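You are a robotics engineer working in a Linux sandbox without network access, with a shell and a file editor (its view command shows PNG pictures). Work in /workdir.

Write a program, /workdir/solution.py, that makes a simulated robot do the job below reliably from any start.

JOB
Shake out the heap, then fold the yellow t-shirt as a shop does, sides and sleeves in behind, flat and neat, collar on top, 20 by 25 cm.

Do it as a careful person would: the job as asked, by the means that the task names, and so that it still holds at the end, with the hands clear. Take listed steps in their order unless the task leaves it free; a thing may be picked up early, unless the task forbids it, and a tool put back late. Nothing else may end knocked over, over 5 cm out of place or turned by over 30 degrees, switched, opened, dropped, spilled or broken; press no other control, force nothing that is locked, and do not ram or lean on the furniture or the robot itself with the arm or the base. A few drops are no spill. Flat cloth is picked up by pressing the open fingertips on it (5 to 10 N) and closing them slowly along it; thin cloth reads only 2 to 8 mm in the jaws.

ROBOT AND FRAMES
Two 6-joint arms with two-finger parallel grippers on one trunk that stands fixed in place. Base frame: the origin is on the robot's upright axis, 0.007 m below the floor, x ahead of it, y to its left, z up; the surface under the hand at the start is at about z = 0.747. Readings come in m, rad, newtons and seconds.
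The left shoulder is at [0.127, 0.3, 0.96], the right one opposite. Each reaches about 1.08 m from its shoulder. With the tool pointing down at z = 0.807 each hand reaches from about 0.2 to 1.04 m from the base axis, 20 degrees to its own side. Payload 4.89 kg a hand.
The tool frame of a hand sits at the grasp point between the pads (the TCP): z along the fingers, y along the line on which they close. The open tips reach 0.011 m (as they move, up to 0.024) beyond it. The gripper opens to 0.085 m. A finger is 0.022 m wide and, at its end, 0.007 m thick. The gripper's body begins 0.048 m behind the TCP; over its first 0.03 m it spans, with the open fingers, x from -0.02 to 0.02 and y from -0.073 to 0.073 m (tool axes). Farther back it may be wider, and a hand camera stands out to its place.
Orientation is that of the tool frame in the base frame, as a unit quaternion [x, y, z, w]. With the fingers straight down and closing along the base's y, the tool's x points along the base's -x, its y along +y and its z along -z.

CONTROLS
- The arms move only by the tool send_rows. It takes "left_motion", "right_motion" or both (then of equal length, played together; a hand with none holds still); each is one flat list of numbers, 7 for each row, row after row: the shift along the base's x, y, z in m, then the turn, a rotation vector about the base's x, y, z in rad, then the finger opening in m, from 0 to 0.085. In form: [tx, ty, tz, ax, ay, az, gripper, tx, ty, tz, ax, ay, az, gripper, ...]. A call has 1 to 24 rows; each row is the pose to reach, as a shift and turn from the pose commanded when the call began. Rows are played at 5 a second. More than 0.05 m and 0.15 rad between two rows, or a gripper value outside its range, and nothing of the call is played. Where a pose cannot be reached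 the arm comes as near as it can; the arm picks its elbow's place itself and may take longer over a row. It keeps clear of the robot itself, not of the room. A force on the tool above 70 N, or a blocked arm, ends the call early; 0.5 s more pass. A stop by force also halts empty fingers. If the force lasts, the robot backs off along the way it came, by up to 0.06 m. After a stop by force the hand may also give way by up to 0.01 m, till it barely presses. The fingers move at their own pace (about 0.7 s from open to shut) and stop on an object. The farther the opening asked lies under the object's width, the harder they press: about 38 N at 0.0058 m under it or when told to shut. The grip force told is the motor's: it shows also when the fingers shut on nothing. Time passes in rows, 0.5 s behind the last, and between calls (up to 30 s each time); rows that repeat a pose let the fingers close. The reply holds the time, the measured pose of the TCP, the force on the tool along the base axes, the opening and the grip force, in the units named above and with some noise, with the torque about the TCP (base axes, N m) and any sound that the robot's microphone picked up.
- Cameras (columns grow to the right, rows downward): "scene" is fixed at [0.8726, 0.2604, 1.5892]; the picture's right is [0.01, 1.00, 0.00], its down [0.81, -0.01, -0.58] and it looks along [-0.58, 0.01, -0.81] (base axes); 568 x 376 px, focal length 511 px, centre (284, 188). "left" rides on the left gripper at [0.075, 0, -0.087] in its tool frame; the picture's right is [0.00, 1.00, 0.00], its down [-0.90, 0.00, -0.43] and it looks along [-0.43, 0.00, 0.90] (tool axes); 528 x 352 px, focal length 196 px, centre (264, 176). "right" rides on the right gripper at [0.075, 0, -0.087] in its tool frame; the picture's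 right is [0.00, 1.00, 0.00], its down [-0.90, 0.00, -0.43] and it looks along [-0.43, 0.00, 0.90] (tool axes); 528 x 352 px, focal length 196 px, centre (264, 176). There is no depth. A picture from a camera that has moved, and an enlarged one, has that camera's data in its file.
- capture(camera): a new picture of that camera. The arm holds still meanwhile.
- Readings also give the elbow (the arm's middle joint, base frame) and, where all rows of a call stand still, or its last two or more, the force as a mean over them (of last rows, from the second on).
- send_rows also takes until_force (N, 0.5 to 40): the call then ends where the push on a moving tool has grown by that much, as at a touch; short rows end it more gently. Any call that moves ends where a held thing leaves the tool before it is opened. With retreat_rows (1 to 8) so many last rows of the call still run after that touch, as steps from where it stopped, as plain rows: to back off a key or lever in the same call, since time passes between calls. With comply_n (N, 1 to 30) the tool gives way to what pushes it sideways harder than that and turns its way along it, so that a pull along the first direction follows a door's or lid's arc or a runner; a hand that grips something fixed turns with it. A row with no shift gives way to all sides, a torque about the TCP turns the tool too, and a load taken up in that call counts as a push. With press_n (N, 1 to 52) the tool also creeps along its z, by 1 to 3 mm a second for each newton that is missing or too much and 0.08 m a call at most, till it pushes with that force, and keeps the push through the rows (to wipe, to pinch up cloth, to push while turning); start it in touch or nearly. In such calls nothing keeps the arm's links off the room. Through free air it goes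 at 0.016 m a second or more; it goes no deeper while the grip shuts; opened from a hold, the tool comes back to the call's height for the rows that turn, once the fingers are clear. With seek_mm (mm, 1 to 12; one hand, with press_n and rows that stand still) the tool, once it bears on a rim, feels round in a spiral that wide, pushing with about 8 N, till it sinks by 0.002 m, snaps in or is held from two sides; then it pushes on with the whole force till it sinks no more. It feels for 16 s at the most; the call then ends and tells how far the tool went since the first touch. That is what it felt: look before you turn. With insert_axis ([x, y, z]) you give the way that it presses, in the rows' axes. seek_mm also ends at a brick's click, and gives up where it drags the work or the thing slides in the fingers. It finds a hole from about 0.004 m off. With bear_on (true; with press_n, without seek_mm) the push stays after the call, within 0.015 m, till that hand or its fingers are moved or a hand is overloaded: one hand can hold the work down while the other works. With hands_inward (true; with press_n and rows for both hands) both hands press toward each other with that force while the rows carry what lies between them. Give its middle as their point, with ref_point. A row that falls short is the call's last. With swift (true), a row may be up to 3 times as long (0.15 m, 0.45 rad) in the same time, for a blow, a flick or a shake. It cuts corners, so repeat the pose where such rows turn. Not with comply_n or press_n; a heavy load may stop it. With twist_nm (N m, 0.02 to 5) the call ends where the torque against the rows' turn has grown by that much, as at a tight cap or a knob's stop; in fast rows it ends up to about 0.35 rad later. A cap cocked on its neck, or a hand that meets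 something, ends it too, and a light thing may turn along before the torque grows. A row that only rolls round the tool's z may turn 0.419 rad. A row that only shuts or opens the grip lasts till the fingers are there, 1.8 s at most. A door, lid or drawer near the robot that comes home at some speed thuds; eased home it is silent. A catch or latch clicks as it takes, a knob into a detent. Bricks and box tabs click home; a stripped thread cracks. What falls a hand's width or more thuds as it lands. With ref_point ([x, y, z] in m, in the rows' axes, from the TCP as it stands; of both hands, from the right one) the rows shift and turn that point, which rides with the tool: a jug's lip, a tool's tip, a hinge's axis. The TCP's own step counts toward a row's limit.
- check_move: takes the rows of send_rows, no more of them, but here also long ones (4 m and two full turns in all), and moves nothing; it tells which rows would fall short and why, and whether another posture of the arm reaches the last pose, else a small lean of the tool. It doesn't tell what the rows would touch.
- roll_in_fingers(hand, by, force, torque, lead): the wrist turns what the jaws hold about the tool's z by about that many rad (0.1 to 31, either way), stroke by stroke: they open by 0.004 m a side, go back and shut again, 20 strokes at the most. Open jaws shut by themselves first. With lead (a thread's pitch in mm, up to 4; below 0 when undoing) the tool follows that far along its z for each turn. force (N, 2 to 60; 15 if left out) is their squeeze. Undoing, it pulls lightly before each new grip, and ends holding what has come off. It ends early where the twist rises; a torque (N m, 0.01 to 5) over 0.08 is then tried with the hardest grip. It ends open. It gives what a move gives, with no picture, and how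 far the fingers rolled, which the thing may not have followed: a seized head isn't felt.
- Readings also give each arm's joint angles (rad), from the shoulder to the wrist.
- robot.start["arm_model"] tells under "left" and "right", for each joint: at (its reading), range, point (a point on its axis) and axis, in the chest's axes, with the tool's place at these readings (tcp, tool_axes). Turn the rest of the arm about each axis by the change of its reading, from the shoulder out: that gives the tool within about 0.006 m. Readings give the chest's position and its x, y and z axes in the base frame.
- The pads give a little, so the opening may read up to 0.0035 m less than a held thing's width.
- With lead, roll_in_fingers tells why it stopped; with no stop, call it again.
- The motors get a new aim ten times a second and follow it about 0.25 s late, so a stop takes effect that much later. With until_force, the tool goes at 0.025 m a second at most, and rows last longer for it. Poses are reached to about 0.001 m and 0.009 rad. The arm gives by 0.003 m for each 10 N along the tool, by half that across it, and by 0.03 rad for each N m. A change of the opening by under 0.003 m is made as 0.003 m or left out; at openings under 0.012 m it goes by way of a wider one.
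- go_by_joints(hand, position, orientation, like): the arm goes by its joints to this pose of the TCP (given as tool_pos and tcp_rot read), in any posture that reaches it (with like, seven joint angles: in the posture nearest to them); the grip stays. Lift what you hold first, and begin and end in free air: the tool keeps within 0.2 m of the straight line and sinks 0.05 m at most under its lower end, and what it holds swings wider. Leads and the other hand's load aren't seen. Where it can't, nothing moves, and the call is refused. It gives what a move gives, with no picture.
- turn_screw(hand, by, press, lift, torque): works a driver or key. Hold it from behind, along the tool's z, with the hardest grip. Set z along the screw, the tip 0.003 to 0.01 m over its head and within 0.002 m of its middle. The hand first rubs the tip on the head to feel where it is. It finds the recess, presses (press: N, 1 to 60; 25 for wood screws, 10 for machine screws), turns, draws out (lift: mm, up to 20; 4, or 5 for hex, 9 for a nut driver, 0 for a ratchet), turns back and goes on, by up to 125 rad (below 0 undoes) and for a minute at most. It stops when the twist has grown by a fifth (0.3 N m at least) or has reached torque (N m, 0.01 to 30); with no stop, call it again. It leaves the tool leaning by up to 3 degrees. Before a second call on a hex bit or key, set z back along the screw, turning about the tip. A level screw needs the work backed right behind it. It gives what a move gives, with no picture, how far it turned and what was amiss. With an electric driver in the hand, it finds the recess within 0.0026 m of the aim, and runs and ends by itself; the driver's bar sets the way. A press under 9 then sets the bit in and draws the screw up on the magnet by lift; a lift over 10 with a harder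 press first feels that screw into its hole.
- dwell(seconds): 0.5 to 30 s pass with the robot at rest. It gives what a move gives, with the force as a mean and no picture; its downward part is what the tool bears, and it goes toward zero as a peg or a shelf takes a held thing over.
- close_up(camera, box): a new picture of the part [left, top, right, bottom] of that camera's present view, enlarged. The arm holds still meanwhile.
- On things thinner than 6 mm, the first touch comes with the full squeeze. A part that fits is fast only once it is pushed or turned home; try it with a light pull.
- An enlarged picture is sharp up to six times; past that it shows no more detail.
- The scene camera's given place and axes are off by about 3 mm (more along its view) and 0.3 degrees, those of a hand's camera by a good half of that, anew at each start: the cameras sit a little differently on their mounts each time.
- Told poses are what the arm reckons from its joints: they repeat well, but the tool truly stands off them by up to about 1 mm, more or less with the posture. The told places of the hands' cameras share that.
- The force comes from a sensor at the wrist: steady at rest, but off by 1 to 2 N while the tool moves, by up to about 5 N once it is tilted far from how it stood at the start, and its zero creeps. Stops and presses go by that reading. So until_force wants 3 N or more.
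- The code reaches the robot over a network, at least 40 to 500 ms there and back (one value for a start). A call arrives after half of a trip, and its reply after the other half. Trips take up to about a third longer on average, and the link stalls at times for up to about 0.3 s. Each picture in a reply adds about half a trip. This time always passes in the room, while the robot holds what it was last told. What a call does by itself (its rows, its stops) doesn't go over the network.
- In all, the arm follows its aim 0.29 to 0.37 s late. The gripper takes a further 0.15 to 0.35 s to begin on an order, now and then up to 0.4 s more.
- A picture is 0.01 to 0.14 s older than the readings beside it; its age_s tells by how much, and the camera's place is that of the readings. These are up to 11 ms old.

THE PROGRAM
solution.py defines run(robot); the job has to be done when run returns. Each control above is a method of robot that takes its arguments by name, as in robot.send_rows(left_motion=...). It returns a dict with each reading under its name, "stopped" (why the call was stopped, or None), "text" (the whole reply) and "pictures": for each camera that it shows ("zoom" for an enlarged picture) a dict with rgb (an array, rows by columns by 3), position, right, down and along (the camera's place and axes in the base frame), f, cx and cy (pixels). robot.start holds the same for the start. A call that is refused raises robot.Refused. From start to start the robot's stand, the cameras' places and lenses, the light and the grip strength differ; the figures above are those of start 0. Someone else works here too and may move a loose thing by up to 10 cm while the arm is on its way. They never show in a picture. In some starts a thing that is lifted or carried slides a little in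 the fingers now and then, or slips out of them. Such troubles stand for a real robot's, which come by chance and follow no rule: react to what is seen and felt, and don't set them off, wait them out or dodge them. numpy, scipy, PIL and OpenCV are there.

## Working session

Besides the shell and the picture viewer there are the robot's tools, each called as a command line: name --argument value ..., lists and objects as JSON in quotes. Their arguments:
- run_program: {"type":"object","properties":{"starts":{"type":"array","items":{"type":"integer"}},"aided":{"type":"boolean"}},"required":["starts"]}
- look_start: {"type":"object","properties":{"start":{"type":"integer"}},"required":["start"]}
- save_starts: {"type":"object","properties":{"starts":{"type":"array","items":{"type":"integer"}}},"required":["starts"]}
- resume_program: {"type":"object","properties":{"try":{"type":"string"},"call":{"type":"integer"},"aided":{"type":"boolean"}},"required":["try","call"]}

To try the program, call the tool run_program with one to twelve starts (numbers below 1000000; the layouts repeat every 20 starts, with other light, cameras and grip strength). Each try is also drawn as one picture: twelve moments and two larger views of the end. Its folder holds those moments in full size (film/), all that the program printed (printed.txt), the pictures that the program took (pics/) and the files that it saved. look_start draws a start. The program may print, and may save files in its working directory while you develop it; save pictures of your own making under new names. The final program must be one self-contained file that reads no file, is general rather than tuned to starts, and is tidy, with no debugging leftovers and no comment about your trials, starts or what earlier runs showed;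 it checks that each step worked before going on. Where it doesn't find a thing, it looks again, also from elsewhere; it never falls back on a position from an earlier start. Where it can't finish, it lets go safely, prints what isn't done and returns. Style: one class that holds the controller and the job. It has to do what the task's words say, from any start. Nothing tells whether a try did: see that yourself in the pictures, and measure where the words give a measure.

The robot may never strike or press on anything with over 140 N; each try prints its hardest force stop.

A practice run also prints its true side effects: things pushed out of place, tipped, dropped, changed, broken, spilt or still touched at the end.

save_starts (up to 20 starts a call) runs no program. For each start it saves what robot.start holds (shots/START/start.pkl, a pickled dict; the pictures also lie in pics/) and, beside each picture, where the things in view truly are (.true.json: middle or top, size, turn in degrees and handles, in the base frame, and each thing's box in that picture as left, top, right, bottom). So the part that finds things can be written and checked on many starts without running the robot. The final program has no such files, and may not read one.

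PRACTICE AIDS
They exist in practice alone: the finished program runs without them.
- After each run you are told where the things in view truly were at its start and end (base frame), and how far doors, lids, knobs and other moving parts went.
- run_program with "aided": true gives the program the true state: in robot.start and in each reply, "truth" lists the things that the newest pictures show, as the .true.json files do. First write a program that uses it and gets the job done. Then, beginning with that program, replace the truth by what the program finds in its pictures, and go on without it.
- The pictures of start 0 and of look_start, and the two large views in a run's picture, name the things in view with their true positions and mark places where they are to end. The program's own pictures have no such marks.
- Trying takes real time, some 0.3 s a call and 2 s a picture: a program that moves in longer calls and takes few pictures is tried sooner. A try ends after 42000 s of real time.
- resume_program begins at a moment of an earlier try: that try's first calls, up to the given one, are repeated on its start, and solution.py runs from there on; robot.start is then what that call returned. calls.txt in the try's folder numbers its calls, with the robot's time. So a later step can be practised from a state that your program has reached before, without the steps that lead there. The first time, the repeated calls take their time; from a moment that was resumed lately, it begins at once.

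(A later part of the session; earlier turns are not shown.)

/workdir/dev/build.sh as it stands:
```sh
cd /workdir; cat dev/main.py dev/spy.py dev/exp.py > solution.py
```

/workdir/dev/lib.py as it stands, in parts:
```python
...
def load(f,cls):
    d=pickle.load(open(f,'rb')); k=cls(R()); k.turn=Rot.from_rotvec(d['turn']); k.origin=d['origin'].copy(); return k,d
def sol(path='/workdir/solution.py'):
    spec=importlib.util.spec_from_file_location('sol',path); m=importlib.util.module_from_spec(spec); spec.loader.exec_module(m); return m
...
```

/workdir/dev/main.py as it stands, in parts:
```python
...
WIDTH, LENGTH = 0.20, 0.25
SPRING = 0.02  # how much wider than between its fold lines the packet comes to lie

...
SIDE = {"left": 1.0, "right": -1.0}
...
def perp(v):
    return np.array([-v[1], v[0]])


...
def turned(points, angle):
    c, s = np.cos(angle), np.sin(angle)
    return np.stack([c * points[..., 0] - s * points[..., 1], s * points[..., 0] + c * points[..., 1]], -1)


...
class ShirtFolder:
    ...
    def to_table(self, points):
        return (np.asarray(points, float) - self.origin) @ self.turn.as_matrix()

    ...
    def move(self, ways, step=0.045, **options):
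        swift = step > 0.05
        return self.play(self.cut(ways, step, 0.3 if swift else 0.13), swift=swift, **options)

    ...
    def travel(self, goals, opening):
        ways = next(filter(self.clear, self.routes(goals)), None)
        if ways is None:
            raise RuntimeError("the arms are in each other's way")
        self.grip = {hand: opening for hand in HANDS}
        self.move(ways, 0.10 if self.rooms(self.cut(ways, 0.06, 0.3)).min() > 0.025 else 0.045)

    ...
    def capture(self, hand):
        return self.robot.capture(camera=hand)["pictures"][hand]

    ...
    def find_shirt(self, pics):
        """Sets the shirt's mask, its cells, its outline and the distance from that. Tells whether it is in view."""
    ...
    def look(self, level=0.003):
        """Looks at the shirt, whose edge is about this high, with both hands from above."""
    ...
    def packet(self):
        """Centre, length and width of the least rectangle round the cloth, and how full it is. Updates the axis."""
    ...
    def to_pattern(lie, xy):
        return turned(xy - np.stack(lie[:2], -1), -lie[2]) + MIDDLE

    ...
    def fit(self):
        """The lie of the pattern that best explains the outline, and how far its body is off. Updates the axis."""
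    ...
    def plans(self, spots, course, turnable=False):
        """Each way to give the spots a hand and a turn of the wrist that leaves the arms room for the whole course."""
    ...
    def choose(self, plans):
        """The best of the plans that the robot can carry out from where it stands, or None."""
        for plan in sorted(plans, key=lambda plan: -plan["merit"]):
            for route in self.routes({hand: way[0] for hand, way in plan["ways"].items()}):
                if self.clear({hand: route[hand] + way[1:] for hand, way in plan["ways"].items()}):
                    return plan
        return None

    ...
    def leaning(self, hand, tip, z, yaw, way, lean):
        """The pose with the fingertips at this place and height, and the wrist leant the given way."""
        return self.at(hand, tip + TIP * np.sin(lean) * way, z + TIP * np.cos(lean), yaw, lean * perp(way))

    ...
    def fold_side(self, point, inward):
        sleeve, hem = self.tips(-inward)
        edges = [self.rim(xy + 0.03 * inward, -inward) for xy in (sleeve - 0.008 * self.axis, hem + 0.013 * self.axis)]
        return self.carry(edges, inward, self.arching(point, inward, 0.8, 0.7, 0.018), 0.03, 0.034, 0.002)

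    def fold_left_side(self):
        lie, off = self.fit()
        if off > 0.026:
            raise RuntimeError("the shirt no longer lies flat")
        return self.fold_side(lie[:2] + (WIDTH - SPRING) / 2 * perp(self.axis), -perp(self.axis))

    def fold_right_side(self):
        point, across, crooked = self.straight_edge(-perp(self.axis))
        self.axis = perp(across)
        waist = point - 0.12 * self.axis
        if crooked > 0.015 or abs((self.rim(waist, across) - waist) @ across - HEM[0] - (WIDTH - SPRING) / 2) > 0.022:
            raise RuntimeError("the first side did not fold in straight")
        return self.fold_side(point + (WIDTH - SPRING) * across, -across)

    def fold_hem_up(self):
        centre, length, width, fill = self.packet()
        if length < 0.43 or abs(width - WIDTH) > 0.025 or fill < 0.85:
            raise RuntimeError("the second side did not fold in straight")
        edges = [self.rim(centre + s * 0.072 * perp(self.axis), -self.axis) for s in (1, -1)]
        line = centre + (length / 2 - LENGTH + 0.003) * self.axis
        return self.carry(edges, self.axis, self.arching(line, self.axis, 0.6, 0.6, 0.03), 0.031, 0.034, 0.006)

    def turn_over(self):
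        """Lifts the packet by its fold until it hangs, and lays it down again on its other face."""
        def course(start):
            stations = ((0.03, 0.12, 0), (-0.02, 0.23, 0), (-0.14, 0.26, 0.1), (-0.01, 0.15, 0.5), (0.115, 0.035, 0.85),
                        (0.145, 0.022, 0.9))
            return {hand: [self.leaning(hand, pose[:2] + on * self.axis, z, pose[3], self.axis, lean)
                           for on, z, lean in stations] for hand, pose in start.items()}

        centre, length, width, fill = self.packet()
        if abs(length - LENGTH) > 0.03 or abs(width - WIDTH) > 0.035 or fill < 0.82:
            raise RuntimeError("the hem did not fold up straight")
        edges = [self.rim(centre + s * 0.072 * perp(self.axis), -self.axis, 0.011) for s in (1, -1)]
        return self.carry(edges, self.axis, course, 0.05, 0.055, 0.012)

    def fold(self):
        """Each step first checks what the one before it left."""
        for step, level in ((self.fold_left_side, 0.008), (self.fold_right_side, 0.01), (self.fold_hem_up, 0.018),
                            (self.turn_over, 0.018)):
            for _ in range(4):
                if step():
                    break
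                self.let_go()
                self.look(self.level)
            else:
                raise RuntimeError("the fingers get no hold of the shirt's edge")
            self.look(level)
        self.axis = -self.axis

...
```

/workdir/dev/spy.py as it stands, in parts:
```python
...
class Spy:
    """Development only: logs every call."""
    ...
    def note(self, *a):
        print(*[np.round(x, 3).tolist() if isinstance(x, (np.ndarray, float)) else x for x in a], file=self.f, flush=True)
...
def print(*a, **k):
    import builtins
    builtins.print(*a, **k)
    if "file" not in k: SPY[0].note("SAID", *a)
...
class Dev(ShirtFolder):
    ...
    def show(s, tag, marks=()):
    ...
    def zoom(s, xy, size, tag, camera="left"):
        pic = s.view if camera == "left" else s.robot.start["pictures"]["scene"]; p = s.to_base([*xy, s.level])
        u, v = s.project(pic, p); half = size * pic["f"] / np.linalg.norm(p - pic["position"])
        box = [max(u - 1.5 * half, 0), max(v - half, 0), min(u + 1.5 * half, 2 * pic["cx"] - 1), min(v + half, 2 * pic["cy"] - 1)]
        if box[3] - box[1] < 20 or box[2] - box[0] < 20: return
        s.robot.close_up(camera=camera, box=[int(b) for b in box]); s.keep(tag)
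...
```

```bash
cd /workdir/dev; cat lib.py; cat > t_q.py <<'E'
from lib import *
m=sol()
for run in sorted(sum([glob.glob('/workdir/runs/'+r) for r in sys.argv[1].split(',')],[])):
    var=[l.strip() for l in open(run+'/log.txt') if l.startswith('VARIANT')]
    for f in sorted(glob.glob(run+'/v*fold[45].pkl')):
        k,d=load(f,m.ShirtFolder); k.level=d['level']; k.find_shirt(d['pics']); k.axis=d['axis']
        c,l,w,fill=k.packet(); t=d['truth']; C=k.to_table(t['corners'])[:,:2]
        A=np.array([k.axis,m.perp(k.axis)]); q=(k.cloth-c)@A.T
        ws=[np.ptp(q[np.abs(q[:,0]-v)<0.008,1]) for v in (-0.1,-0.06,-0.02,0.02,0.06,0.09)]
        n=(k.to_table(t['neck'])[:2]-c)@A.T; H=(k.to_table(t['own_corners'])[:,:2]-c)@A.T
        print(run[-7:],*var[:1],f"{w*100:.1f}x{l*100:.1f} fill {fill:.3f} top {1000*(t['top_z']-k.origin[2]):.0f} mean {1000*(t['centre'][2]-k.origin[2]):.0f} widths",np.round(np.array(ws)*1000).astype(int),'neck',np.round(n*1000).astype(int),'hem',np.round(H[:2,0]*1000).astype(int),'quad',np.round(1000*np.linalg.norm(C-np.roll(C,1,0),axis=1)).astype(int))
E
python3 t_q.py '013_*'
```

```text
import pickle,sys,glob,re,numpy as np,cv2,importlib.util
from scipy.spatial.transform import Rotation as Rot
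from PIL import Image
sys.path.insert(0,'/workdir/dev')
class R:
    start=pickle.load(open('/workdir/shots/0/start.pkl','rb'))
    class Refused(Exception): pass
    def note(s,*a): pass
def load(f,cls):
    d=pickle.load(open(f,'rb')); k=cls(R()); k.turn=Rot.from_rotvec(d['turn']); k.origin=d['origin'].copy(); return k,d
def sol(path='/workdir/solution.py'):
    spec=importlib.util.spec_from_file_location('sol',path); m=importlib.util.module_from_spec(spec); spec.loader.exec_module(m); return m
def grid(tiles,cols,name='/workdir/dev/o.png'):
    h=max(t.shape[0] for t in tiles); w=max(t.shape[1] for t in tiles); M=np.zeros((h*((len(tiles)+cols-1)//cols),w*cols,3),'u1')
    for k,t in enumerate(tiles): M[(k//cols)*h:(k//cols)*h+t.shape[0],(k%cols)*w:(k%cols)*w+t.shape[1]]=t
    Image.fromarray(M).save(name)
def bank(m):
    B=pickle.load(open('/workdir/dev/bank.pkl','rb'))
    for key,b in sorted(B.items()):
        k=m.ShirtFolder(R()); k.turn=Rot.from_rotvec(b['turn']); k.origin=b['origin']
        k.mask=np.unpackbits(b['mask']).reshape(m.MAP_SHAPE)>0
        c=cv2.findContours(k.mask.astype('u1'),cv2.RETR_EXTERNAL,cv2.CHAIN_APPROX_NONE)[0]
        k.outline=m.from_cell(max(c,key=len)[:,0]); k.cloth=m.from_cell(np.argwhere(k.mask)[:,::-1]); k.field=m.signed_distance(k.mask)
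        if b['held'] is not None: k.held=b['held']; k.near=b['near']; k.mid=b['mid']; k.state=b['state']
        elif b['open']>0.3:
            o=k.outline[k.outline[:,0]<k.outline[:,0].min()+0.05]; k.held=[o[np.argmax(s*o[:,1]-o[:,0])]+(0.012,-0.012*s) for s in (1,-1)]
        b['rgb']=cv2.imdecode(b['jpg'],1)
        yield key,k,b
def tile(m,key,k,b,draw=None,sc=0.62,text=''):
    im=b['rgb'].copy(); P=lambda p:tuple(int(round(v)) for v in m.to_cell(p[:2]))
    for c,p in zip('HHSSN',b['pts']): cv2.putText(im,c,tuple(np.add(P(p),(-4,4))),0,0.45,(0,0,255),1)
    if draw: draw(im,P)
    c=np.clip(P((k.outline.min(0)+k.outline.max(0))/2),(180,170),(500,260)); im=im[c[1]-170:c[1]+170,c[0]-180:c[0]+180]
    im=cv2.resize(im,None,fx=sc,fy=sc,interpolation=cv2.INTER_AREA)
    cv2.putText(im,re.sub(r'^0+|_start|/v|_[a-z0-9]+$',' ',key)+' '+text,(0,12),0,0.42,(255,255,255),1,cv2.LINE_AA); return im
start40 20.6x26.6 fill 0.858 top 36 mean 13 widths [199 190 198 204 206 190] neck [114  17] hem [58 75] quad [185 224 198 235]
start40 19.9x25.1 fill 0.903 top 39 mean 14 widths [178 182 190 196 198 190] neck [113  21] hem [74 56] quad [182 225 176 228]
start41 21.1x25.8 fill 0.863 top 39 mean 14 widths [180 187 192 212 205 205] neck [117  21] hem [63 49] quad [184 227 176 239]
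start42 21.1x24.8 fill 0.900 top 38 mean 14 widths [179 187 194 201 211 208] neck [115  -7] hem [92 83] quad [221 176 222 190]
start43 20.3x25.3 fill 0.924 top 37 mean 15 widths [193 192 195 203 197 187] neck [116 -26] hem [58 74] quad [224 192 234 184]
start44 21.0x26.4 fill 0.862 top 42 mean 15 widths [181 188 199 209 210 188] neck [118   0] hem [42 60] quad [199 184 225 219]
start45 19.7x25.8 fill 0.878 top 41 mean 15 widths [180 180 185 197 195 185] neck [123  -9] hem [80 53] quad [222 186 239 183]
start46 19.4x25.6 fill 0.902 top 39 mean 13 widths [178 166 176 194 194 184] neck [124  -2] hem [65 64] quad [173 231 176 227]
start49 20.0x25.1 fill 0.878 top 47 mean 13 widths [178 170 184 196 196 190] neck [117   2] hem [85 89] quad [215 175 222 189]
start54 21.0x26.2 fill 0.889 top 32 mean 14 widths [182 182 194 204 210 206] neck [126 -21] hem [73 60] quad [187 218 182 265]
start55 20.6x25.8 fill 0.899 top 41 mean 15 widths [182 181 193 200 207 204] neck [124   0] hem [68 67] quad [222 179 223 197]
start56 20.1x25.5 fill 0.869 top 33 mean 14 widths [163 170 180 195 202 196] neck [121  -5] hem [74 58] quad [210 214 173 227]
start58 20.7x26.3 fill 0.898 top 43 mean 14 widths [176 182 196 206 206 204] neck [126   1] hem [62 64] quad [189 223 184 235]
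```

```bash
cd /workdir; grep -h "until_force': 3.5" runs/013_*/log.txt | sed -E 's/.*\| l/l/' | head -14; tail -22 runs/013_start55/log.txt | cut -c1-260; cd dev; cat > t_strip.py <<'E'
from lib import *
m=sol()
for tag,vs in (('fold2',(-0.21,-0.14,-0.07,0,0.07,0.12,0.17)),('fold3',(-0.1,-0.06,-0.02,0.02,0.06,0.09))):
  W=[]
  for run in sorted(sum([glob.glob('/workdir/runs/'+r) for r in sys.argv[1].split(',')],[])):
    for f in sorted(glob.glob(run+f'/v*{tag}.pkl')):
        k,d=load(f,m.ShirtFolder); k.level=d['level']; k.find_shirt(d['pics']); k.axis=d['axis']
        c,l,w,fill=k.packet(); t=d['truth']
        A=np.array([k.axis,m.perp(k.axis)]); q=(k.cloth-c)@A.T
        ws=[np.ptp(q[np.abs(q[:,0]-v)<0.008,1]) for v in vs]; W.append(ws)
        n=(k.to_table(t['neck'])[:2]-c)@A.T if t else np.zeros(2)
        print(tag,run[-7:],f"{w*100:.1f}x{l*100:.1f} widths",np.round(np.array(ws)*1000).astype(int),'neck',np.round(n*1000).astype(int))
  print(np.round(1000*np.mean(W,0)))
E
python3 t_strip.py '013_*'
```

```text
l [0.9307, 0.2507, 1.2753] F[-0.3, -2.5, 1.1] o0.004 g37.4 | r [0.9466, -0.0174, 1.2714] F[1.5, 3.6, -2.4] o0.004 g37.9
l [0.9291, 0.2774, 1.2726] F[-0.2, -3.3, 0.8] o0.0048 g4.4 | r [0.9489, -0.0454, 1.2718] F[1.6, 4.3, -1.5] o0.0032 g37.6
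l [0.9267, 0.3009, 1.2285] F[0.0, -1.7, 0.8] o0.0048 g10.3 | r [0.9509, -0.0688, 1.2715] F[1.5, 3.6, -2.0] o0.0036 g11.3
l [0.9218, 0.3724, 1.2741] F[-0.1, -2.9, 0.0] o0.0032 g37.4 | r [0.9545, -0.1401, 1.2726] F[1.8, 3.5, -2.1] o0.0032 g37.3
l [0.9267, 0.2858, 1.2714] F[-0.3, -3.0, 1.1] o0.0032 g37.9 | r [0.9498, -0.0531, 1.2715] F[1.8, 4.4, -1.9] o0.0032 g38.1
l [0.9245, 0.3147, 1.2274] F[-0.9, -1.8, 0.7] o0.0036 g38.4 | r [0.95, -0.0807, 1.2717] F[1.5, 3.2, -2.4] o0.0036 g28.4
l [0.9262, 0.2817, 1.2733] F[-1.1, -3.3, 0.8] o0.0044 g37.8 | r [0.9496, -0.0498, 1.2697] F[1.5, 4.4, -1.5] o0.004 g10.9
l [0.9243, 0.31, 1.2712] F[-0.5, -3.6, 0.0] o0.004 g37.8 | r [0.9503, -0.0768, 1.2732] F[1.5, 4.3, -0.9] o0.0044 g37.5
l [0.9243, 0.3245, 1.2723] F[-0.4, -3.4, 0.5] o0.004 g10.7 | r [0.9506, -0.0909, 1.2727] F[1.8, 3.7, -1.3] o0.0036 g10.5
l [0.927, 0.2812, 1.2723] F[-0.9, -3.7, 0.5] o0.004 g38.3 | r [0.9491, -0.0491, 1.2705] F[1.7, 3.7, -1.2] o0.0036 g11.9
l [0.926, 0.3077, 1.2701] F[-0.7, -3.0, -0.4] o0.0048 g7.2 | r [0.9511, -0.0738, 1.2284] F[1.7, 3.2, -0.8] o0.0036 g38.1
l [0.9201, 0.3856, 1.273] F[-0.6, -3.9, 0.2] o0.004 g36.0 | r [0.9554, -0.1525, 1.2687] F[1.9, 3.8, -1.3] o0.0023 g37.7
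l [0.9267, 0.2843, 1.2716] F[-0.6, -2.5, 0.0] o0.004 g37.6 | r [0.9485, -0.0511, 1.273] F[2.0, 3.9, -1.3] o0.0036 g9.4
l [0.9251, 0.307, 1.2709] F[-1.0, -1.7, 0.2] o0.0048 g9.3 | r [0.9516, -0.0753, 1.2276] F[1.8, 2.2, -1.3] o0.0032 g37.7
#87 real 1168 cpu 0.0 sim 114.2 send_rows {'left_motion': 13, 'right_motion': 13, 'swift': False} | l [0.6634, 0.1291, 0.8958] F[-0.6, -0.3, -0.1] o0.0551 g0.0 | r [0.6401, -0.0118, 0.895] F[0.2, -0.6, 0.2] o0.0551 g0.0
#88 real 1169 cpu 0.0 sim None capture {'camera': 'left'}
drift left [0.0, 0.002] 0.008
#89 real 1169 cpu 0.0 sim None capture {'camera': 'right'}
drift right [-0.002, 0.0] 0.01
#90 real 1179 cpu 0.1 sim 116.0 send_rows {'left_motion': 3, 'right_motion': 3, 'swift': False} | l [0.6632, 0.1317, 0.7693] F[-0.4, -0.4, 0.8] o0.0551 g0.1 | r [0.637, -0.0122, 0.7696] F[0.4, -0.1, 1.0] o0.0551 g0.1
#91 real 1328 cpu 0.0 sim 120.0 send_rows {'left_motion': 8, 'right_motion': 8, 'press_n': 7.0} | l [0.6905, 0.1264, 0.7664] F[-3.3, -1.8, 11.2] o0.0089 g24.4 | r [0.6641, -0.0165, 0.7661] F[-0.6, -0.9, 10.5] o0.0081 g25.1
pinched {'left': (0.0317, 0.0089), 'right': (0.0314, 0.0081)}
#92 real 1536 cpu 0.0 sim 125.1 send_rows {'left_motion': 22, 'right_motion': 22, 'swift': False} | l [0.8511, 0.0994, 0.7698] F[-4.5, 0.3, 11.0] o0.0089 g24.1 | r [0.8237, -0.0447, 0.7684] F[-0.6, 0.5, 3.2] o0.0078 g23.2
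#93 real 1643 cpu 0.0 sim 128.1 send_rows {'left_motion': 4, 'right_motion': 4} | l [0.8999, 0.0905, 0.8253] F[-1.0, -0.2, -0.3] o0.0303 g0.0 | r [0.8733, -0.0532, 0.8266] F[-0.3, -0.5, -0.6] o0.0296 g0.1
#94 real 1643 cpu 0.0 sim None check_move {'left_motion': 2, 'right_motion': 2}
#95 real 1645 cpu 0.0 sim 130.3 send_rows {'left_motion': 7, 'right_motion': 7, 'swift': True} | l [0.5623, 0.1937, 1.2949] F[-0.8, 0.0, -0.1] o0.0851 g0.1 | r [0.5392, -0.1061, 1.2941] F[0.3, -0.2, 0.1] o0.0851 g0.1
#96 real 1646 cpu 0.0 sim None capture {'camera': 'left'}
      truth {"centre": [0.762, 0.047, 0.75], "top_z": 0.776, "own_corners": [[0.672, 0.024, 0.736], [0.695, 0.113, 0.744], [0.708, 0.03, 0.755], [0.746, 0.087, 0.753]], "lies_open": 0.27, "neck": [0.629, 0.085, 0.737]}
#97 real 1646 cpu 0.0 sim None capture {'camera': 'right'}
LOOK 0.048 (0.27, 41)
#98 real 1647 cpu 0.1 sim None close_up {'camera': 'left', 'box': [152, 116, 304, 218]}
#99 real 1648 cpu 0.0 sim None close_up {'camera': 'scene', 'box': [191, 335, 561, 375]}
PACKET 0.258 0.206 0.899
#100 real 1648 cpu 0.0 sim None close_up {'camera': 'left', 'box': [191, 118, 271, 171]}
NECK 1.0 False
SAID The shirt is folded to 20.6 by 25.8 cm, collar on top.
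fold2 start40 20.6x45.4 widths [176 196 202 204 202 202 190] neck [226  11]
fold2 start40 18.6x47.5 widths [172 181 184 182 187 185 185] neck [236 -13]
fold2 start41 19.2x46.9 widths [181 191 188 189 191 191 191] neck [237  -5]
fold2 start42 19.3x48.4 widths [183 188 187 191 190 193 191] neck [238  -2]
fold2 start43 20.0x47.6 widths [179 190 194 197 198 202 190] neck [237  24]
fold2 start44 21.0x46.7 widths [178 186 192 192 196 206 212] neck [230  17]
fold2 start45 18.5x45.9 widths [177 180 181 183 181 181 184] neck [230   7]
fold2 start46 18.7x46.9 widths [164 182 181 183 184 186 182] neck [233  -3]
fold2 start49 18.8x47.9 widths [173 185 187 182 179 189 189] neck [238   5]
fold2 start54 20.0x47.2 widths [180 180 182 186 188 196 204] neck [237  15]
fold2 start55 19.2x47.3 widths [184 189 189 188 191 191 192] neck [232  -2]
fold2 start56 19.4x46.9 widths [172 183 182 180 184 189 194] neck [238  14]
fold2 start58 19.2x47.6 widths [172 176 180 182 190 188 186] neck [235  -4]
[176. 185. 187. 188. 189. 192. 192.]
fold3 start40 21.4x24.2 widths [214 207 197 193 190 182] neck [124  23]
fold3 start40 18.6x23.5 widths [187 184 178 178 175 172] neck [121 -11]
fold3 start41 18.7x24.5 widths [185 187 186 185 186 180] neck [128  -2]
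fold3 start42 19.3x22.9 widths [189 192 191 191 189 182] neck [116  -3]
fold3 start43 20.0x24.2 widths [201 196 192 188 182 181] neck [124  15]
fold3 start44 21.3x23.7 widths [196 196 200 206 214 210] neck [121  22]
fold3 start45 18.8x23.0 widths [188 186 180 178 178 176] neck [121  13]
fold3 start46 19.0x23.6 widths [188 186 184 184 176 170] neck [121   3]
fold3 start49 19.0x23.3 widths [189 189 185 183 179 174] neck [123   1]
fold3 start54 19.3x23.4 widths [190 188 188 192 194 186] neck [123  15]
fold3 start55 19.4x24.3 widths [190 191 190 194 193 189] neck [120  -5]
fold3 start56 18.6x23.6 widths [180 182 182 180 182 184] neck [124  10]
fold3 start58 20.1x24.4 widths [192 192 198 200 198 196] neck [126   1]
[191. 190. 189. 189. 187. 183.]
```

```bash
cd /workdir/dev; cat > t_mid.py <<'E'
from lib import *
m=sol(); E=[]
for run in sorted(sum([glob.glob('/workdir/runs/'+r) for r in sys.argv[1].split(',')],[])):
    for f in sorted(glob.glob(run+f'/v*fold0.pkl')):
        k,d=load(f,m.ShirtFolder); k.level=d['level']; k.find_shirt(d['pics']); t=d['truth']
        lie,off=k.fit(); uv=k.to_pattern(lie,k.cloth); n=k.to_pattern(lie,k.to_table(t['neck'])[:2])
        top=np.percentile(uv[:,1],99.9)
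        est=[uv[uv[:,1]>top-dv,0].mean() for dv in (0.012,0.02,0.03,0.045,0.06)]
        sides=[[f(uv[np.abs(uv[:,1]-v)<0.005,0]) for v in (-0.24,-0.33,-0.42)] for f in (np.min,np.max)]
        g=[x for x in sorted(glob.glob(run+'/v*fold[12].pkl')) if x>f][:2]; res=[]
        for x in g:
            k2,d2=load(x,m.ShirtFolder); k2.level=d2['level']; k2.find_shirt(d2['pics']); u2=k.to_pattern(lie,k2.cloth); n2=k.to_pattern(lie,k.to_table(d2['truth']['neck'])[:2])
            res.append([n2[0]]+[(np.min if 'fold1' in x else np.max)(u2[np.abs(u2[:,1]-v)<0.005,0]) for v in (-0.07,-0.23,-0.4)])
        print(run[-11:],'neck',np.round(n*1000),'est',np.round(1000*np.array(est)),'sides',np.round(1000*np.ravel(sides)),'after',np.round(1000*np.ravel(res))); E.append(np.r_[0,est]-n[0])
print(np.sqrt(np.mean(np.square(E),0)))
E
python3 t_mid.py '013_*,012_*,011_*'
```

```text
011_start20 neck [-8.  3.] est [-23. -18. -16. -14.  -9.] sides [-172. -170. -173.  174.  169.  169.] after [ -8. -97. -95. -95. -19.  86.  94.  98.]
011_start22 neck [ -7. -11.] est [-19. -15. -14.  -8.  -8.] sides [-171. -166. -152.  171.  166.  162.] after [ -7. -91. -93. -90. -32.  81.  89.  92.]
011_start29 neck [-7. -6.] est [-10. -10.  -8.  -4.  -4.] sides [-171. -170. -167.  173.  172.  167.] after [  -8.  -97. -101.  -97.   -8.   95.   91.   95.]
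011_start31 neck [-19. -11.] est [-2. -6. -8. -9. -6.] sides [-164. -169. -167.  163.  170.  171.] after [-18. -91. -91. -84. -20.  91. 105. 108.]
011_start35 neck [-7.  1.] est [-14. -13. -11.  -5.  -0.] sides [-170. -172. -175.  174.  172.  171.] after [ -7. -92. -90. -91. -19.  82.  88.  93.]
011_start36 neck [-7. -4.] est [-15. -15. -14. -10.  -5.] sides [-170. -169. -166.  171.  167.  168.] after [  -8.  -99. -105. -100.  -21.   83.   87.   92.]
011_start38 neck [-5. -2.] est [-16. -10.  -6.  -2.   2.] sides [-169. -167. -173.  169.  171.  171.] after [  -6. -100. -101.  -93.   -8.   92.   95.   95.]
012_start21 neck [-9.  2.] est [-13. -13. -12.  -8.  -7.] sides [-166. -168. -170.  172.  168.  166.] after [-11. -95. -90. -86. -15.  99. 102. 102.]
012_start24 neck [ -1. -11.] est [-19. -14. -12.  -9.  -8.] sides [-174. -173. -174.  176.  175.  172.] after [ 40. -53. -74. -90.  35. 137. 124. 107.]
012_start25 neck [ -7. -16.] est [ 2.  1.  1.  6. 12.] sides [-174. -173. -175.  179.  173.  176.] after [ -6. -81. -95. -92. -29.  88.  98.  89.]
012_start26 neck [-3.  3.] est [-6. -5. -6. -7. -6.] sides [-172. -171. -172.  172.  172.  171.] after [  -4. -102. -103.  -97.   -9.   90.   89.   89.]
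012_start30 neck [ -2. -15.] est [10.  7.  7.  8.  7.] sides [-175. -173. -174.  177.  175.  176.] after [ -2. -85. -91. -92. -11. 101. 103. 100.]
012_start32 neck [  3. -19.] est [-52. -42. -37. -37. -36.] sides [-169. -169. -166.  173.  169.  170.] after [   7.  -95. -101.  -93.   -4.   82.   99.   99.]
012_start33 neck [  1. -11.] est [2. 2. 2. 4. 5.] sides [-175. -171. -170.  176.  173.  170.] after [ 35. -61. -84. -96.  21. 125. 112.  92.]
012_start47 neck [ 16. -12.] est [ -9.  -7.  -8. -25. -30.] sides [-169. -166. -150.  170.  165.  174.] after [ 17. -97. -96. -94.]
012_start48 neck [ -5. -12.] est [-4. -3. -0.  6. 13.] sides [-171. -168. -170.  173.  169.  163.] after [ -6. -85. -94. -92. -15.  94.  95.  94.]
012_start57 neck [ -8. -28.] est [-15. -14. -12.  -9.  -7.] sides [-171. -165. -160.  169.  169.  167.] after [ -7. -89. -99. -97.]
012_start59 neck [-3.  1.] est [-1. -3. -3. -4. -6.] sides [-169. -174. -174.  173.  173.  172.] after [ -5. -99. -96. -93. -13.  93.  95.  95.]
013_start40 neck [ 3. -9.] est [-0.  0. -2. -6. -9.] sides [-168. -169. -167.  174.  167.  160.] after [  3. -86. -90. -84.  -3.  96. 108. 100.]
013_start40 neck [-3.  2.] est [ 1.  0. -1. -2. -0.] sides [-171. -170. -170.  173.  170.  168.] after [  -4. -104. -105. -100.  -11.   70.   77.   82.]
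013_start41 neck [-7.  6.] est [-23. -21. -21. -15. -10.] sides [-170. -171. -172.  174.  171.  172.] after [  -8. -101. -100.  -94.  -11.   83.   87.   92.]
013_start42 neck [-0.  4.] est [5. 3. 2. 1. 0.] sides [-173. -172. -175.  171.  172.  173.] after [ -1. -91. -91. -93. -17.  81.  88.  93.]
013_start43 neck [-6.  1.] est [ 4. -1. -1. -1. -2.] sides [-173. -171. -168.  172.  171.  167.] after [ -7. -85. -85. -92. -12. 100. 107.  95.]
013_start44 neck [-16.   0.] est [-27. -24. -21. -18. -11.] sides [-172. -174. -176.  175.  174.  170.] after [-17. -91. -87. -86. -17. 101.  99.  97.]
013_start45 neck [-7. -1.] est [-15. -13. -11. -10.  -8.] sides [-170. -170. -170.  171.  170.  171.] after [ -6. -88. -87. -87.  -5.  94.  95.  91.]
013_start46 neck [-7. -3.] est [ 0.  2.  2. -2. -1.] sides [-170. -170. -174.  170.  172.  170.] after [-10. -99. -93. -94. -13.  77.  86.  86.]
013_start49 neck [2. 6.] est [ 0.  0. -1. -3. -5.] sides [-168. -169. -172.  164.  171.  166.] after [  1. -88. -95. -97.  -1.  96.  86.  85.]
013_start54 neck [-12.   6.] est [-23. -20. -16. -12.  -6.] sides [-172. -172. -174.  174.  174.  172.] after [  2. -79. -84. -88. -17.  97.  92.  90.]
013_start55 neck [-4.  3.] est [-21. -19. -17. -12.  -9.] sides [-171. -172. -171.  173.  172.  169.] after [ -4. -97. -99. -97. -12.  84.  87.  89.]
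013_start56 neck [-8.  2.] est [-10. -12. -11.  -6.  -2.] sides [-166. -168. -171.  170.  170.  169.] after [ -9. -88. -90. -91. -15.  96.  88.  91.]
013_start58 neck [3. 6.] est [-15. -11.  -8.  -7.  -1.] sides [-167. -170. -167.  169.  170.  177.] after [   2.  -94. -103. -100.  -11.   80.   73.   76.]
[0.00777813 0.01446424 0.01184438 0.01060192 0.01181365 0.01292592]
```

```bash
cd /workdir; python3 - <<'E'
import glob,re,json,numpy as np
for f in sorted(glob.glob('runs/01[0-9]_*/log.txt')):
    out=[]
    for l in open(f):
        m=re.match(r'drift (\w+) (\[.*\]) (\S+)',l)
        if m:
            v=np.array(json.loads(m.group(2))); c=float(m.group(3))
            if np.linalg.norm(v)>0.011 or c>0.08: out.append((v.tolist(),c))
    if out: print(f,out)
E
cat runs/01[123]_*/log.txt | grep '^      !' | sed -E 's/[-0-9.]+/N/g' | sort | uniq -c | sort -rn | head -20
```

```text
runs/011_start34/log.txt [([0.004, 0.004], 0.09)]
runs/012_start33/log.txt [([0.002, 0.004], 0.099)]
runs/012_start48/log.txt [([0.002, 0.014], 0.017)]
runs/013_start54/log.txt [([-0.002, 0.0], 0.086)]
    115       ! stopped in row N (right hand): the force on the tool changed by as much as was asked; the commanded pose now lies on the row's line, as far along as the tool got
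     83       ! stopped in row N (left hand): the force on the tool changed by as much as was asked; the commanded pose now lies on the row's line, as far along as the tool got
```

```bash
cd /workdir; cp dev/main.py dev/main_013.py; python3 - <<'E'
s=open('dev/main.py').read()
def rep(a,b):
    global s
    assert s.count(a)==1,a
    s=s.replace(a,b)
rep('''        return self.fold_side(lie[:2] + (WIDTH - SPRING) / 2 * perp(self.axis), -perp(self.axis))
''','''        return self.fold_side(lie[:2] + (WIDTH - SPRING) / 2 * perp(self.axis), -turned(perp(self.axis), -self.TAPER))
''')
rep('''        self.axis = perp(across)
''','''        self.axis = turned(perp(across), self.TAPER)
''')
rep('''(WIDTH - SPRING) * across, -across)''','''(WIDTH - SPRING) * across, turned(perp(self.axis), 2 * self.TAPER))''')
rep("LENGTH + 0.003)","LENGTH + 0.01)")
rep('''            return {hand: [self.leaning(hand, pose[:2] + on * self.axis, z, pose[3], self.axis, lean)
                           for on, z, lean in stations] for hand, pose in start.items()}
''','''            return {hand: [self.leaning(hand, pose[:2] + on * self.axis + self.STRETCH * SIDE[hand] * perp(self.axis), z,
                                        pose[3], self.axis, lean) for on, z, lean in stations]
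                    for hand, pose in start.items()}
''')
rep('''-self.axis, 0.011) for s in (1, -1)]
''','''-self.axis, 0.011) for s in (1, -1)]
        edges = [xy - (xy @ self.axis - min(edges @ self.axis)) * self.axis for xy in edges]
''')
rep("SPRING = 0.02 ","SPRING = 0.017 ")
rep("    def fold(self):","    TAPER, STRETCH = 0.012, 0.01\n\n    def fold(self):")
open('dev/main.py','w').write(s)
E
cat > dev/exp.py <<'E'

CAP = 170
STARTS = [61, 64, 74, 75, 76, 77, 81, 84, 94, 95, 96, 97]
class Exp(Dev):
    def inspect(s, tolerance):
        try: super().inspect(tolerance)
        except RuntimeError as e: print("BAD", e)
        centre, length, width, fill = s.packet(); up = -s.axis
        for back, half in ((0.022, 0.075), (0.10, 0.072), (0.16, 0.072)):
            spots = [(centre + (length / 2 - back) * up + k * half * perp(up), up) for k in (1, -1)]
            plan = s.choose(s.plans(spots, lambda start: {h: [p] for h, p in start.items()}))
            s.travel({h: w[0] for h, w in plan["ways"].items()}, 0.02)
            s.move({h: [w[1] + [0, 0, 0.008, 0, 0, 0]] for h, w in plan["ways"].items()})
            s.move({h: [w[0]] for h, w in plan["ways"].items()})
            s.capture("left"); t = s.robot.truth
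            s.note("LOOK 0", t and (t["lies_open"], round(1000 * (t.get("top_z", 0) - s.origin[2]))))
        s.look(0.018); s.show("fold5"); s.zoom(s.cloth.mean(0), 0.18, "fold5")
def run(robot):
    k = Exp(Spy(robot))
    i = STARTS.index(k.robot.number) if k.robot.number in STARTS else 0
    k.STRETCH = (0.006, 0.012, 0.018)[i % 3]; k.TAPER = (0.008, 0.02)[i // 3 % 2]
    k.note("VARIANT", k.STRETCH, k.TAPER)
    try:
        k.run()
    except TimeoutError:
        print("CAP")
E
sh dev/build.sh; timeout 550 python3 dev/mock.py 2 | tail -20
```

```text
The shirt is folded to 19.2 by 24.4 cm, collar on top.Traceback (most recent call last):
  File "/workdir/dev/mock.py", line 122, in <module>
    for n in map(int,sys.argv[1:]): trial(n,int(os.environ.get('SEED',0)))
                                    ~~~~~^^^^^^^^^^^^^^^^^^^^^^^^^^^^^^^^^
  File "/workdir/dev/mock.py", line 116, in trial
    d=f'/tmp/mock/start{n}'; os.system(f'rm -rf {d}'); os.makedirs(d,exist_ok=True); os.chdir(d); r=Mock(n,seed); M.run(r)
                                                                                                                  ~~~~~^^^
  File "/workdir/solution.py", line 979, in run
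    k.run()
    ~~~~~^^
  File "/workdir/solution.py", line 846, in run
    self.inspect(tolerance)
    ~~~~~~~~~~~~^^^^^^^^^^^
  File "/workdir/solution.py", line 967, in inspect
    s.travel({h: w[0] for h, w in plan["ways"].items()}, 0.02)
                                  ~~~~^^^^^^^^
TypeError: 'NoneType' object is not subscriptable
```

```bash
cd /workdir; sed -i 's/^            s.travel({h: w\[0\] for h, w in plan/            if plan is None:\n                print("NOPLAN", spots, len(list(s.plans(spots, lambda start: {h: [p] for h, p in start.items()})))); continue\n&/' dev/exp.py; sh dev/build.sh; timeout 550 python3 dev/mock.py 2 4 | tail -20
```

```text
The shirt is folded to 19.2 by 24.4 cm, collar on top.
NOPLAN [(array([0.498, 0.055]), array([ 1.0000000e+00, -1.2246468e-16])), (array([ 0.498, -0.095]), array([ 1.0000000e+00, -1.2246468e-16]))] 0
2 sim 172.8 awake 100 calls 151 {'room': 0.024, 'stretch': 0.8, 'len': 2.061, 'turn': 3.571} []
    corners False room 0.195 | corners True room 0.154 | side True room 0.11 | hem True room 0.088 | fold0  room 0.045 | fold1  room 0.079 | fold2  room 0.024 | fold3  room 0.024 | SAID The shirt is folded to 19.2 by 24.4 cm, collar on top. | SAID NOPLAN [(array([0.498, 0.055]), array([ 1.0000000e+00, -1.2246468e-16])), (
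The shirt is folded to 18.8 by 25.0 cm, collar on top.
4 sim 152.4 awake 83 calls 140 {'room': 0.024, 'stretch': 0.8, 'len': 2.156, 'turn': 4.152} []
    corners True room 0.095 | edge True room 0.12 | hem True room 0.041 | fold0  room 0.061 | fold1  room 0.095 | fold2  room 0.024 | fold3  room 0.024 | SAID The shirt is folded to 18.8 by 25.0 cm, collar on top.
```

```bash
cd /workdir; python3 - <<'E'
s=open('dev/exp.py').read()
a=s.index("            plan = s.choose"); b=s.index('            s.capture("left")')
s=s[:a]+'''            still = lambda start: {h: [p] for h, p in start.items()}
            for group in [spots] if s.choose(s.plans(spots, still, True)) else [spots[:1], spots[1:]]:
                plan = s.choose(s.plans(group, still, True))
                if plan is None: continue
                s.travel({h: w[0] for h, w in plan["ways"].items()}, 0.02)
                s.move({h: [plan["ways"][h][1] + [0, 0, 0.008, 0, 0, 0]] for h in plan["hands"]})
                s.move({h: [plan["ways"][h][0]] for h in plan["hands"]})
'''+s[b:]
open('dev/exp.py','w').write(s)
E
sh dev/build.sh; timeout 550 python3 dev/mock.py 2 | tail -5
```

```text
The shirt is folded to 19.2 by 24.4 cm, collar on top.
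2 sim 177.6 awake 100 calls 160 {'room': 0.024, 'stretch': 0.8, 'len': 2.061, 'turn': 3.571} []
    corners False room 0.195 | corners True room 0.154 | side True room 0.11 | hem True room 0.088 | fold0  room 0.045 | fold1  room 0.079 | fold2  room 0.024 | fold3  room 0.024 | SAID The shirt is folded to 19.2 by 24.4 cm, collar on top.
```

run_program --starts '[61,64,74,75,76,77,81,84,94,95,96,97]' --aided true

```text
start 61: the program ran to its end; ended at 153 s after 126 calls; force stops 0; side effects: none; picture: runs/014_start61/film.png
truly, at the start (base frame, m): yellow t-shirt middle [0.539, 0.138, 0.776], its own corners (two of the hem, then the upper outer ends) [[0.62, 0.14, 0.742], [0.546, 0.115, 0.742], [0.515, 0.234, 0.741], [0.605, 0.07, 0.743]], the middle of its top edge [0.444, 0.183, 0.742], 17% lying open
truly, at the end (base frame, m): yellow t-shirt middle [0.769, 0.086, 0.753], its own corners (two of the hem, then the upper outer ends) [[0.686, 0.003, 0.742], [0.684, 0.118, 0.75], [0.731, 0.035, 0.761], [0.74, 0.117, 0.755]], the middle of its top edge [0.629, 0.066, 0.742], 29% lying open
The shirt is folded to 20.2 by 26.1 cm, collar on top.

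start 64: the program ran to its end; ended at 285 s after 177 calls; force stops 0; side effects: none; picture: runs/014_start64/film.png
truly, at the start (base frame, m): yellow t-shirt middle [0.546, -0.26, 0.771], its own corners (two of the hem, then the upper outer ends) [[0.624, -0.28, 0.737], [0.546, -0.283, 0.737], [0.548, -0.16, 0.737], [0.591, -0.343, 0.738]], the middle of its top edge [0.466, -0.191, 0.737], 17% lying open
truly, at the end (base frame, m): yellow t-shirt middle [0.761, -0.146, 0.747], its own corners (two of the hem, then the upper outer ends) [[0.655, -0.176, 0.739], [0.665, -0.079, 0.739], [0.742, -0.084, 0.75], [0.707, -0.18, 0.747]], the middle of its top edge [0.642, -0.105, 0.737], 27% lying open
The shirt is folded to 19.8 by 24.8 cm, collar on top.

start 74: the program ran to its end; ended at 158 s after 126 calls; force stops 0; side effects: none; picture: runs/014_start74/film.png
truly, at the start (base frame, m): yellow t-shirt middle [0.603, -0.017, 0.766], its own corners (two of the hem, then the upper outer ends) [[0.683, -0.028, 0.732], [0.606, -0.04, 0.732], [0.594, 0.083, 0.732], [0.657, -0.094, 0.733]], the middle of its top edge [0.516, 0.044, 0.732], 17% lying open
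truly, at the end (base frame, m): yellow t-shirt middle [0.757, 0.004, 0.743], its own corners (two of the hem, then the upper outer ends) [[0.643, -0.05, 0.735], [0.664, 0.066, 0.737], [0.727, -0.031, 0.751], [0.724, 0.03, 0.745]], the middle of its top edge [0.625, 0.009, 0.732], 28% lying open
The shirt is folded to 21.0 by 25.3 cm, collar on top.

start 75: the program ran to its end; ended at 249 s after 193 calls; force stops 0; side effects: none; picture: runs/014_start75/film.png
truly, at the start (base frame, m): yellow t-shirt middle [0.504, 0.028, 0.77], its own corners (two of the hem, then the upper outer ends) [[0.584, 0.018, 0.736], [0.507, 0.005, 0.736], [0.494, 0.127, 0.736], [0.559, -0.049, 0.737]], the middle of its top edge [0.417, 0.087, 0.736], 17% lying open
truly, at the end (base frame, m): yellow t-shirt middle [0.729, 0.035, 0.747], its own corners (two of the hem, then the upper outer ends) [[0.625, -0.028, 0.741], [0.631, 0.091, 0.745], [0.693, -0.006, 0.746], [0.712, 0.073, 0.749]], the middle of its top edge [0.596, 0.05, 0.737], 28% lying open
The shirt is folded to 20.3 by 25.2 cm, collar on top.

start 76: the program ran to its end; ended at 221 s after 176 calls; force stops 0; side effects: none; picture: runs/014_start76/film.png
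truly, at the start (base frame, m): yellow t-shirt middle [0.514, 0.142, 0.784], its own corners (two of the hem, then the upper outer ends) [[0.594, 0.146, 0.75], [0.521, 0.12, 0.75], [0.486, 0.238, 0.75], [0.582, 0.076, 0.751]], the middle of its top edge [0.417, 0.184, 0.75], 17% lying open
truly, at the end (base frame, m): yellow t-shirt middle [0.777, 0.11, 0.761], its own corners (two of the hem, then the upper outer ends) [[0.689, 0.043, 0.758], [0.657, 0.132, 0.752], [0.785, 0.056, 0.761], [0.741, 0.143, 0.76]], the middle of its top edge [0.647, 0.065, 0.751], 28% lying open
The shirt is folded to 20.9 by 25.7 cm, collar on top.

start 77: the program ran to its end; ended at 181 s after 111 calls; force stops 0; side effects: none; picture: runs/014_start77/film.png
truly, at the start (base frame, m): yellow t-shirt middle [0.587, -0.019, 0.768], its own corners (two of the hem, then the upper outer ends) [[0.666, -0.03, 0.734], [0.589, -0.042, 0.734], [0.579, 0.081, 0.734], [0.64, -0.097, 0.735]], the middle of its top edge [0.501, 0.042, 0.734], 17% lying open
truly, at the end (base frame, m): yellow t-shirt middle [0.642, 0.003, 0.736], its own corners (two of the hem, then the upper outer ends) [[0.749, 0.256, 0.735], [0.481, 0.218, 0.749], [0.397, -0.131, 0.738], [0.919, -0.099, 0.738]], the middle of its top edge [0.657, -0.207, 0.734], 91% lying open
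CAP

start 81: the program ran to its end; ended at 164 s after 125 calls; force stops 0; side effects: none; picture: runs/014_start81/film.png
truly, at the start (base frame, m): yellow t-shirt middle [0.539, 0.138, 0.776], its own corners (two of the hem, then the upper outer ends) [[0.62, 0.14, 0.742], [0.546, 0.115, 0.742], [0.515, 0.234, 0.741], [0.605, 0.07, 0.743]], the middle of its top edge [0.444, 0.183, 0.742], 17% lying open; blue jeans middle [0.726, 0.753, 0.775], its own corners (two of the hem, then the upper outer ends) [[0.891, 0.82, 0.764], [0.744, 0.855, 0.766], [0.637, 0.846, 0.743], [0.699, 0.753, 0.747]], the middle of its top edge [0.639, 0.762, 0.742], 24% lying open
truly, at the end (base frame, m): yellow t-shirt middle [0.759, 0.108, 0.752], its own corners (two of the hem, then the upper outer ends) [[0.683, -0.001, 0.749], [0.651, 0.149, 0.744], [0.729, 0.047, 0.753], [0.712, 0.124, 0.751]], the middle of its top edge [0.638, 0.061, 0.742], 29% lying open
BAD the packet measures 22.4 by 25.4 cm and fills 85% of that

start 84: the program ran to its end; ended at 165 s after 125 calls; force stops 0; side effects: none; picture: runs/014_start84/film.png
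truly, at the start (base frame, m): yellow t-shirt middle [0.546, -0.26, 0.771], its own corners (two of the hem, then the upper outer ends) [[0.624, -0.28, 0.737], [0.546, -0.283, 0.737], [0.548, -0.16, 0.737], [0.591, -0.343, 0.738]], the middle of its top edge [0.466, -0.191, 0.737], 17% lying open
truly, at the end (base frame, m): yellow t-shirt middle [0.756, -0.151, 0.747], its own corners (two of the hem, then the upper outer ends) [[0.647, -0.192, 0.737], [0.684, -0.065, 0.74], [0.723, -0.165, 0.744], [0.722, -0.11, 0.748]], the middle of its top edge [0.63, -0.105, 0.737], 29% lying open
BAD the packet measures 22.4 by 25.6 cm and fills 88% of that

start 94: the program ran to its end; ended at 189 s after 111 calls; force stops 0; side effects: none; picture: runs/014_start94/film.png
truly, at the start (base frame, m): yellow t-shirt middle [0.603, -0.017, 0.766], its own corners (two of the hem, then the upper outer ends) [[0.683, -0.028, 0.732], [0.606, -0.04, 0.732], [0.594, 0.083, 0.732], [0.657, -0.094, 0.733]], the middle of its top edge [0.516, 0.044, 0.732], 17% lying open
truly, at the end (base frame, m): yellow t-shirt middle [0.644, 0.003, 0.735], its own corners (two of the hem, then the upper outer ends) [[0.786, 0.257, 0.745], [0.465, 0.236, 0.738], [0.393, -0.133, 0.742], [0.914, -0.088, 0.743]], the middle of its top edge [0.661, -0.211, 0.732], 96% lying open
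CAP

start 95: the program ran to its end; ended at 151 s after 126 calls; force stops 0; side effects: none; picture: runs/014_start95/film.png
truly, at the start (base frame, m): yellow t-shirt middle [0.504, 0.028, 0.77], its own corners (two of the hem, then the upper outer ends) [[0.584, 0.018, 0.736], [0.507, 0.005, 0.736], [0.494, 0.127, 0.736], [0.559, -0.049, 0.737]], the middle of its top edge [0.417, 0.087, 0.736], 17% lying open
truly, at the end (base frame, m): yellow t-shirt middle [0.754, 0.041, 0.746], its own corners (two of the hem, then the upper outer ends) [[0.648, -0.006, 0.742], [0.662, 0.072, 0.736], [0.688, 0.048, 0.756], [0.728, 0.095, 0.744]], the middle of its top edge [0.63, 0.024, 0.736], 26% lying open
The shirt is folded to 19.7 by 24.9 cm, collar on top.

start 96: the program ran to its end; ended at 189 s after 126 calls; force stops 0; side effects: none; picture: runs/014_start96/film.png
truly, at the start (base frame, m): yellow t-shirt middle [0.514, 0.142, 0.784], its own corners (two of the hem, then the upper outer ends) [[0.594, 0.146, 0.75], [0.521, 0.12, 0.75], [0.486, 0.238, 0.75], [0.582, 0.076, 0.751]], the middle of its top edge [0.417, 0.185, 0.75], 17% lying open
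truly, at the end (base frame, m): yellow t-shirt middle [0.762, 0.093, 0.761], its own corners (two of the hem, then the upper outer ends) [[0.68, 0.007, 0.75], [0.666, 0.119, 0.759], [0.733, 0.047, 0.764], [0.724, 0.127, 0.761]], the middle of its top edge [0.626, 0.079, 0.75], 27% lying open
The shirt is folded to 21.2 by 25.1 cm, collar on top.

start 97: the program ran to its end; ended at 146 s after 126 calls; force stops 0; side effects: none; picture: runs/014_start97/film.png
truly, at the start (base frame, m): yellow t-shirt middle [0.587, -0.019, 0.768], its own corners (two of the hem, then the upper outer ends) [[0.666, -0.03, 0.734], [0.589, -0.042, 0.734], [0.579, 0.081, 0.734], [0.64, -0.097, 0.735]], the middle of its top edge [0.501, 0.042, 0.734], 17% lying open
truly, at the end (base frame, m): yellow t-shirt middle [0.757, 0.007, 0.743], its own corners (two of the hem, then the upper outer ends) [[0.648, -0.066, 0.735], [0.653, 0.073, 0.74], [0.719, -0.044, 0.745], [0.732, 0.052, 0.743]], the middle of its top edge [0.626, 0.02, 0.734], 28% lying open
The shirt is folded to 20.5 by 24.7 cm, collar on top.
```

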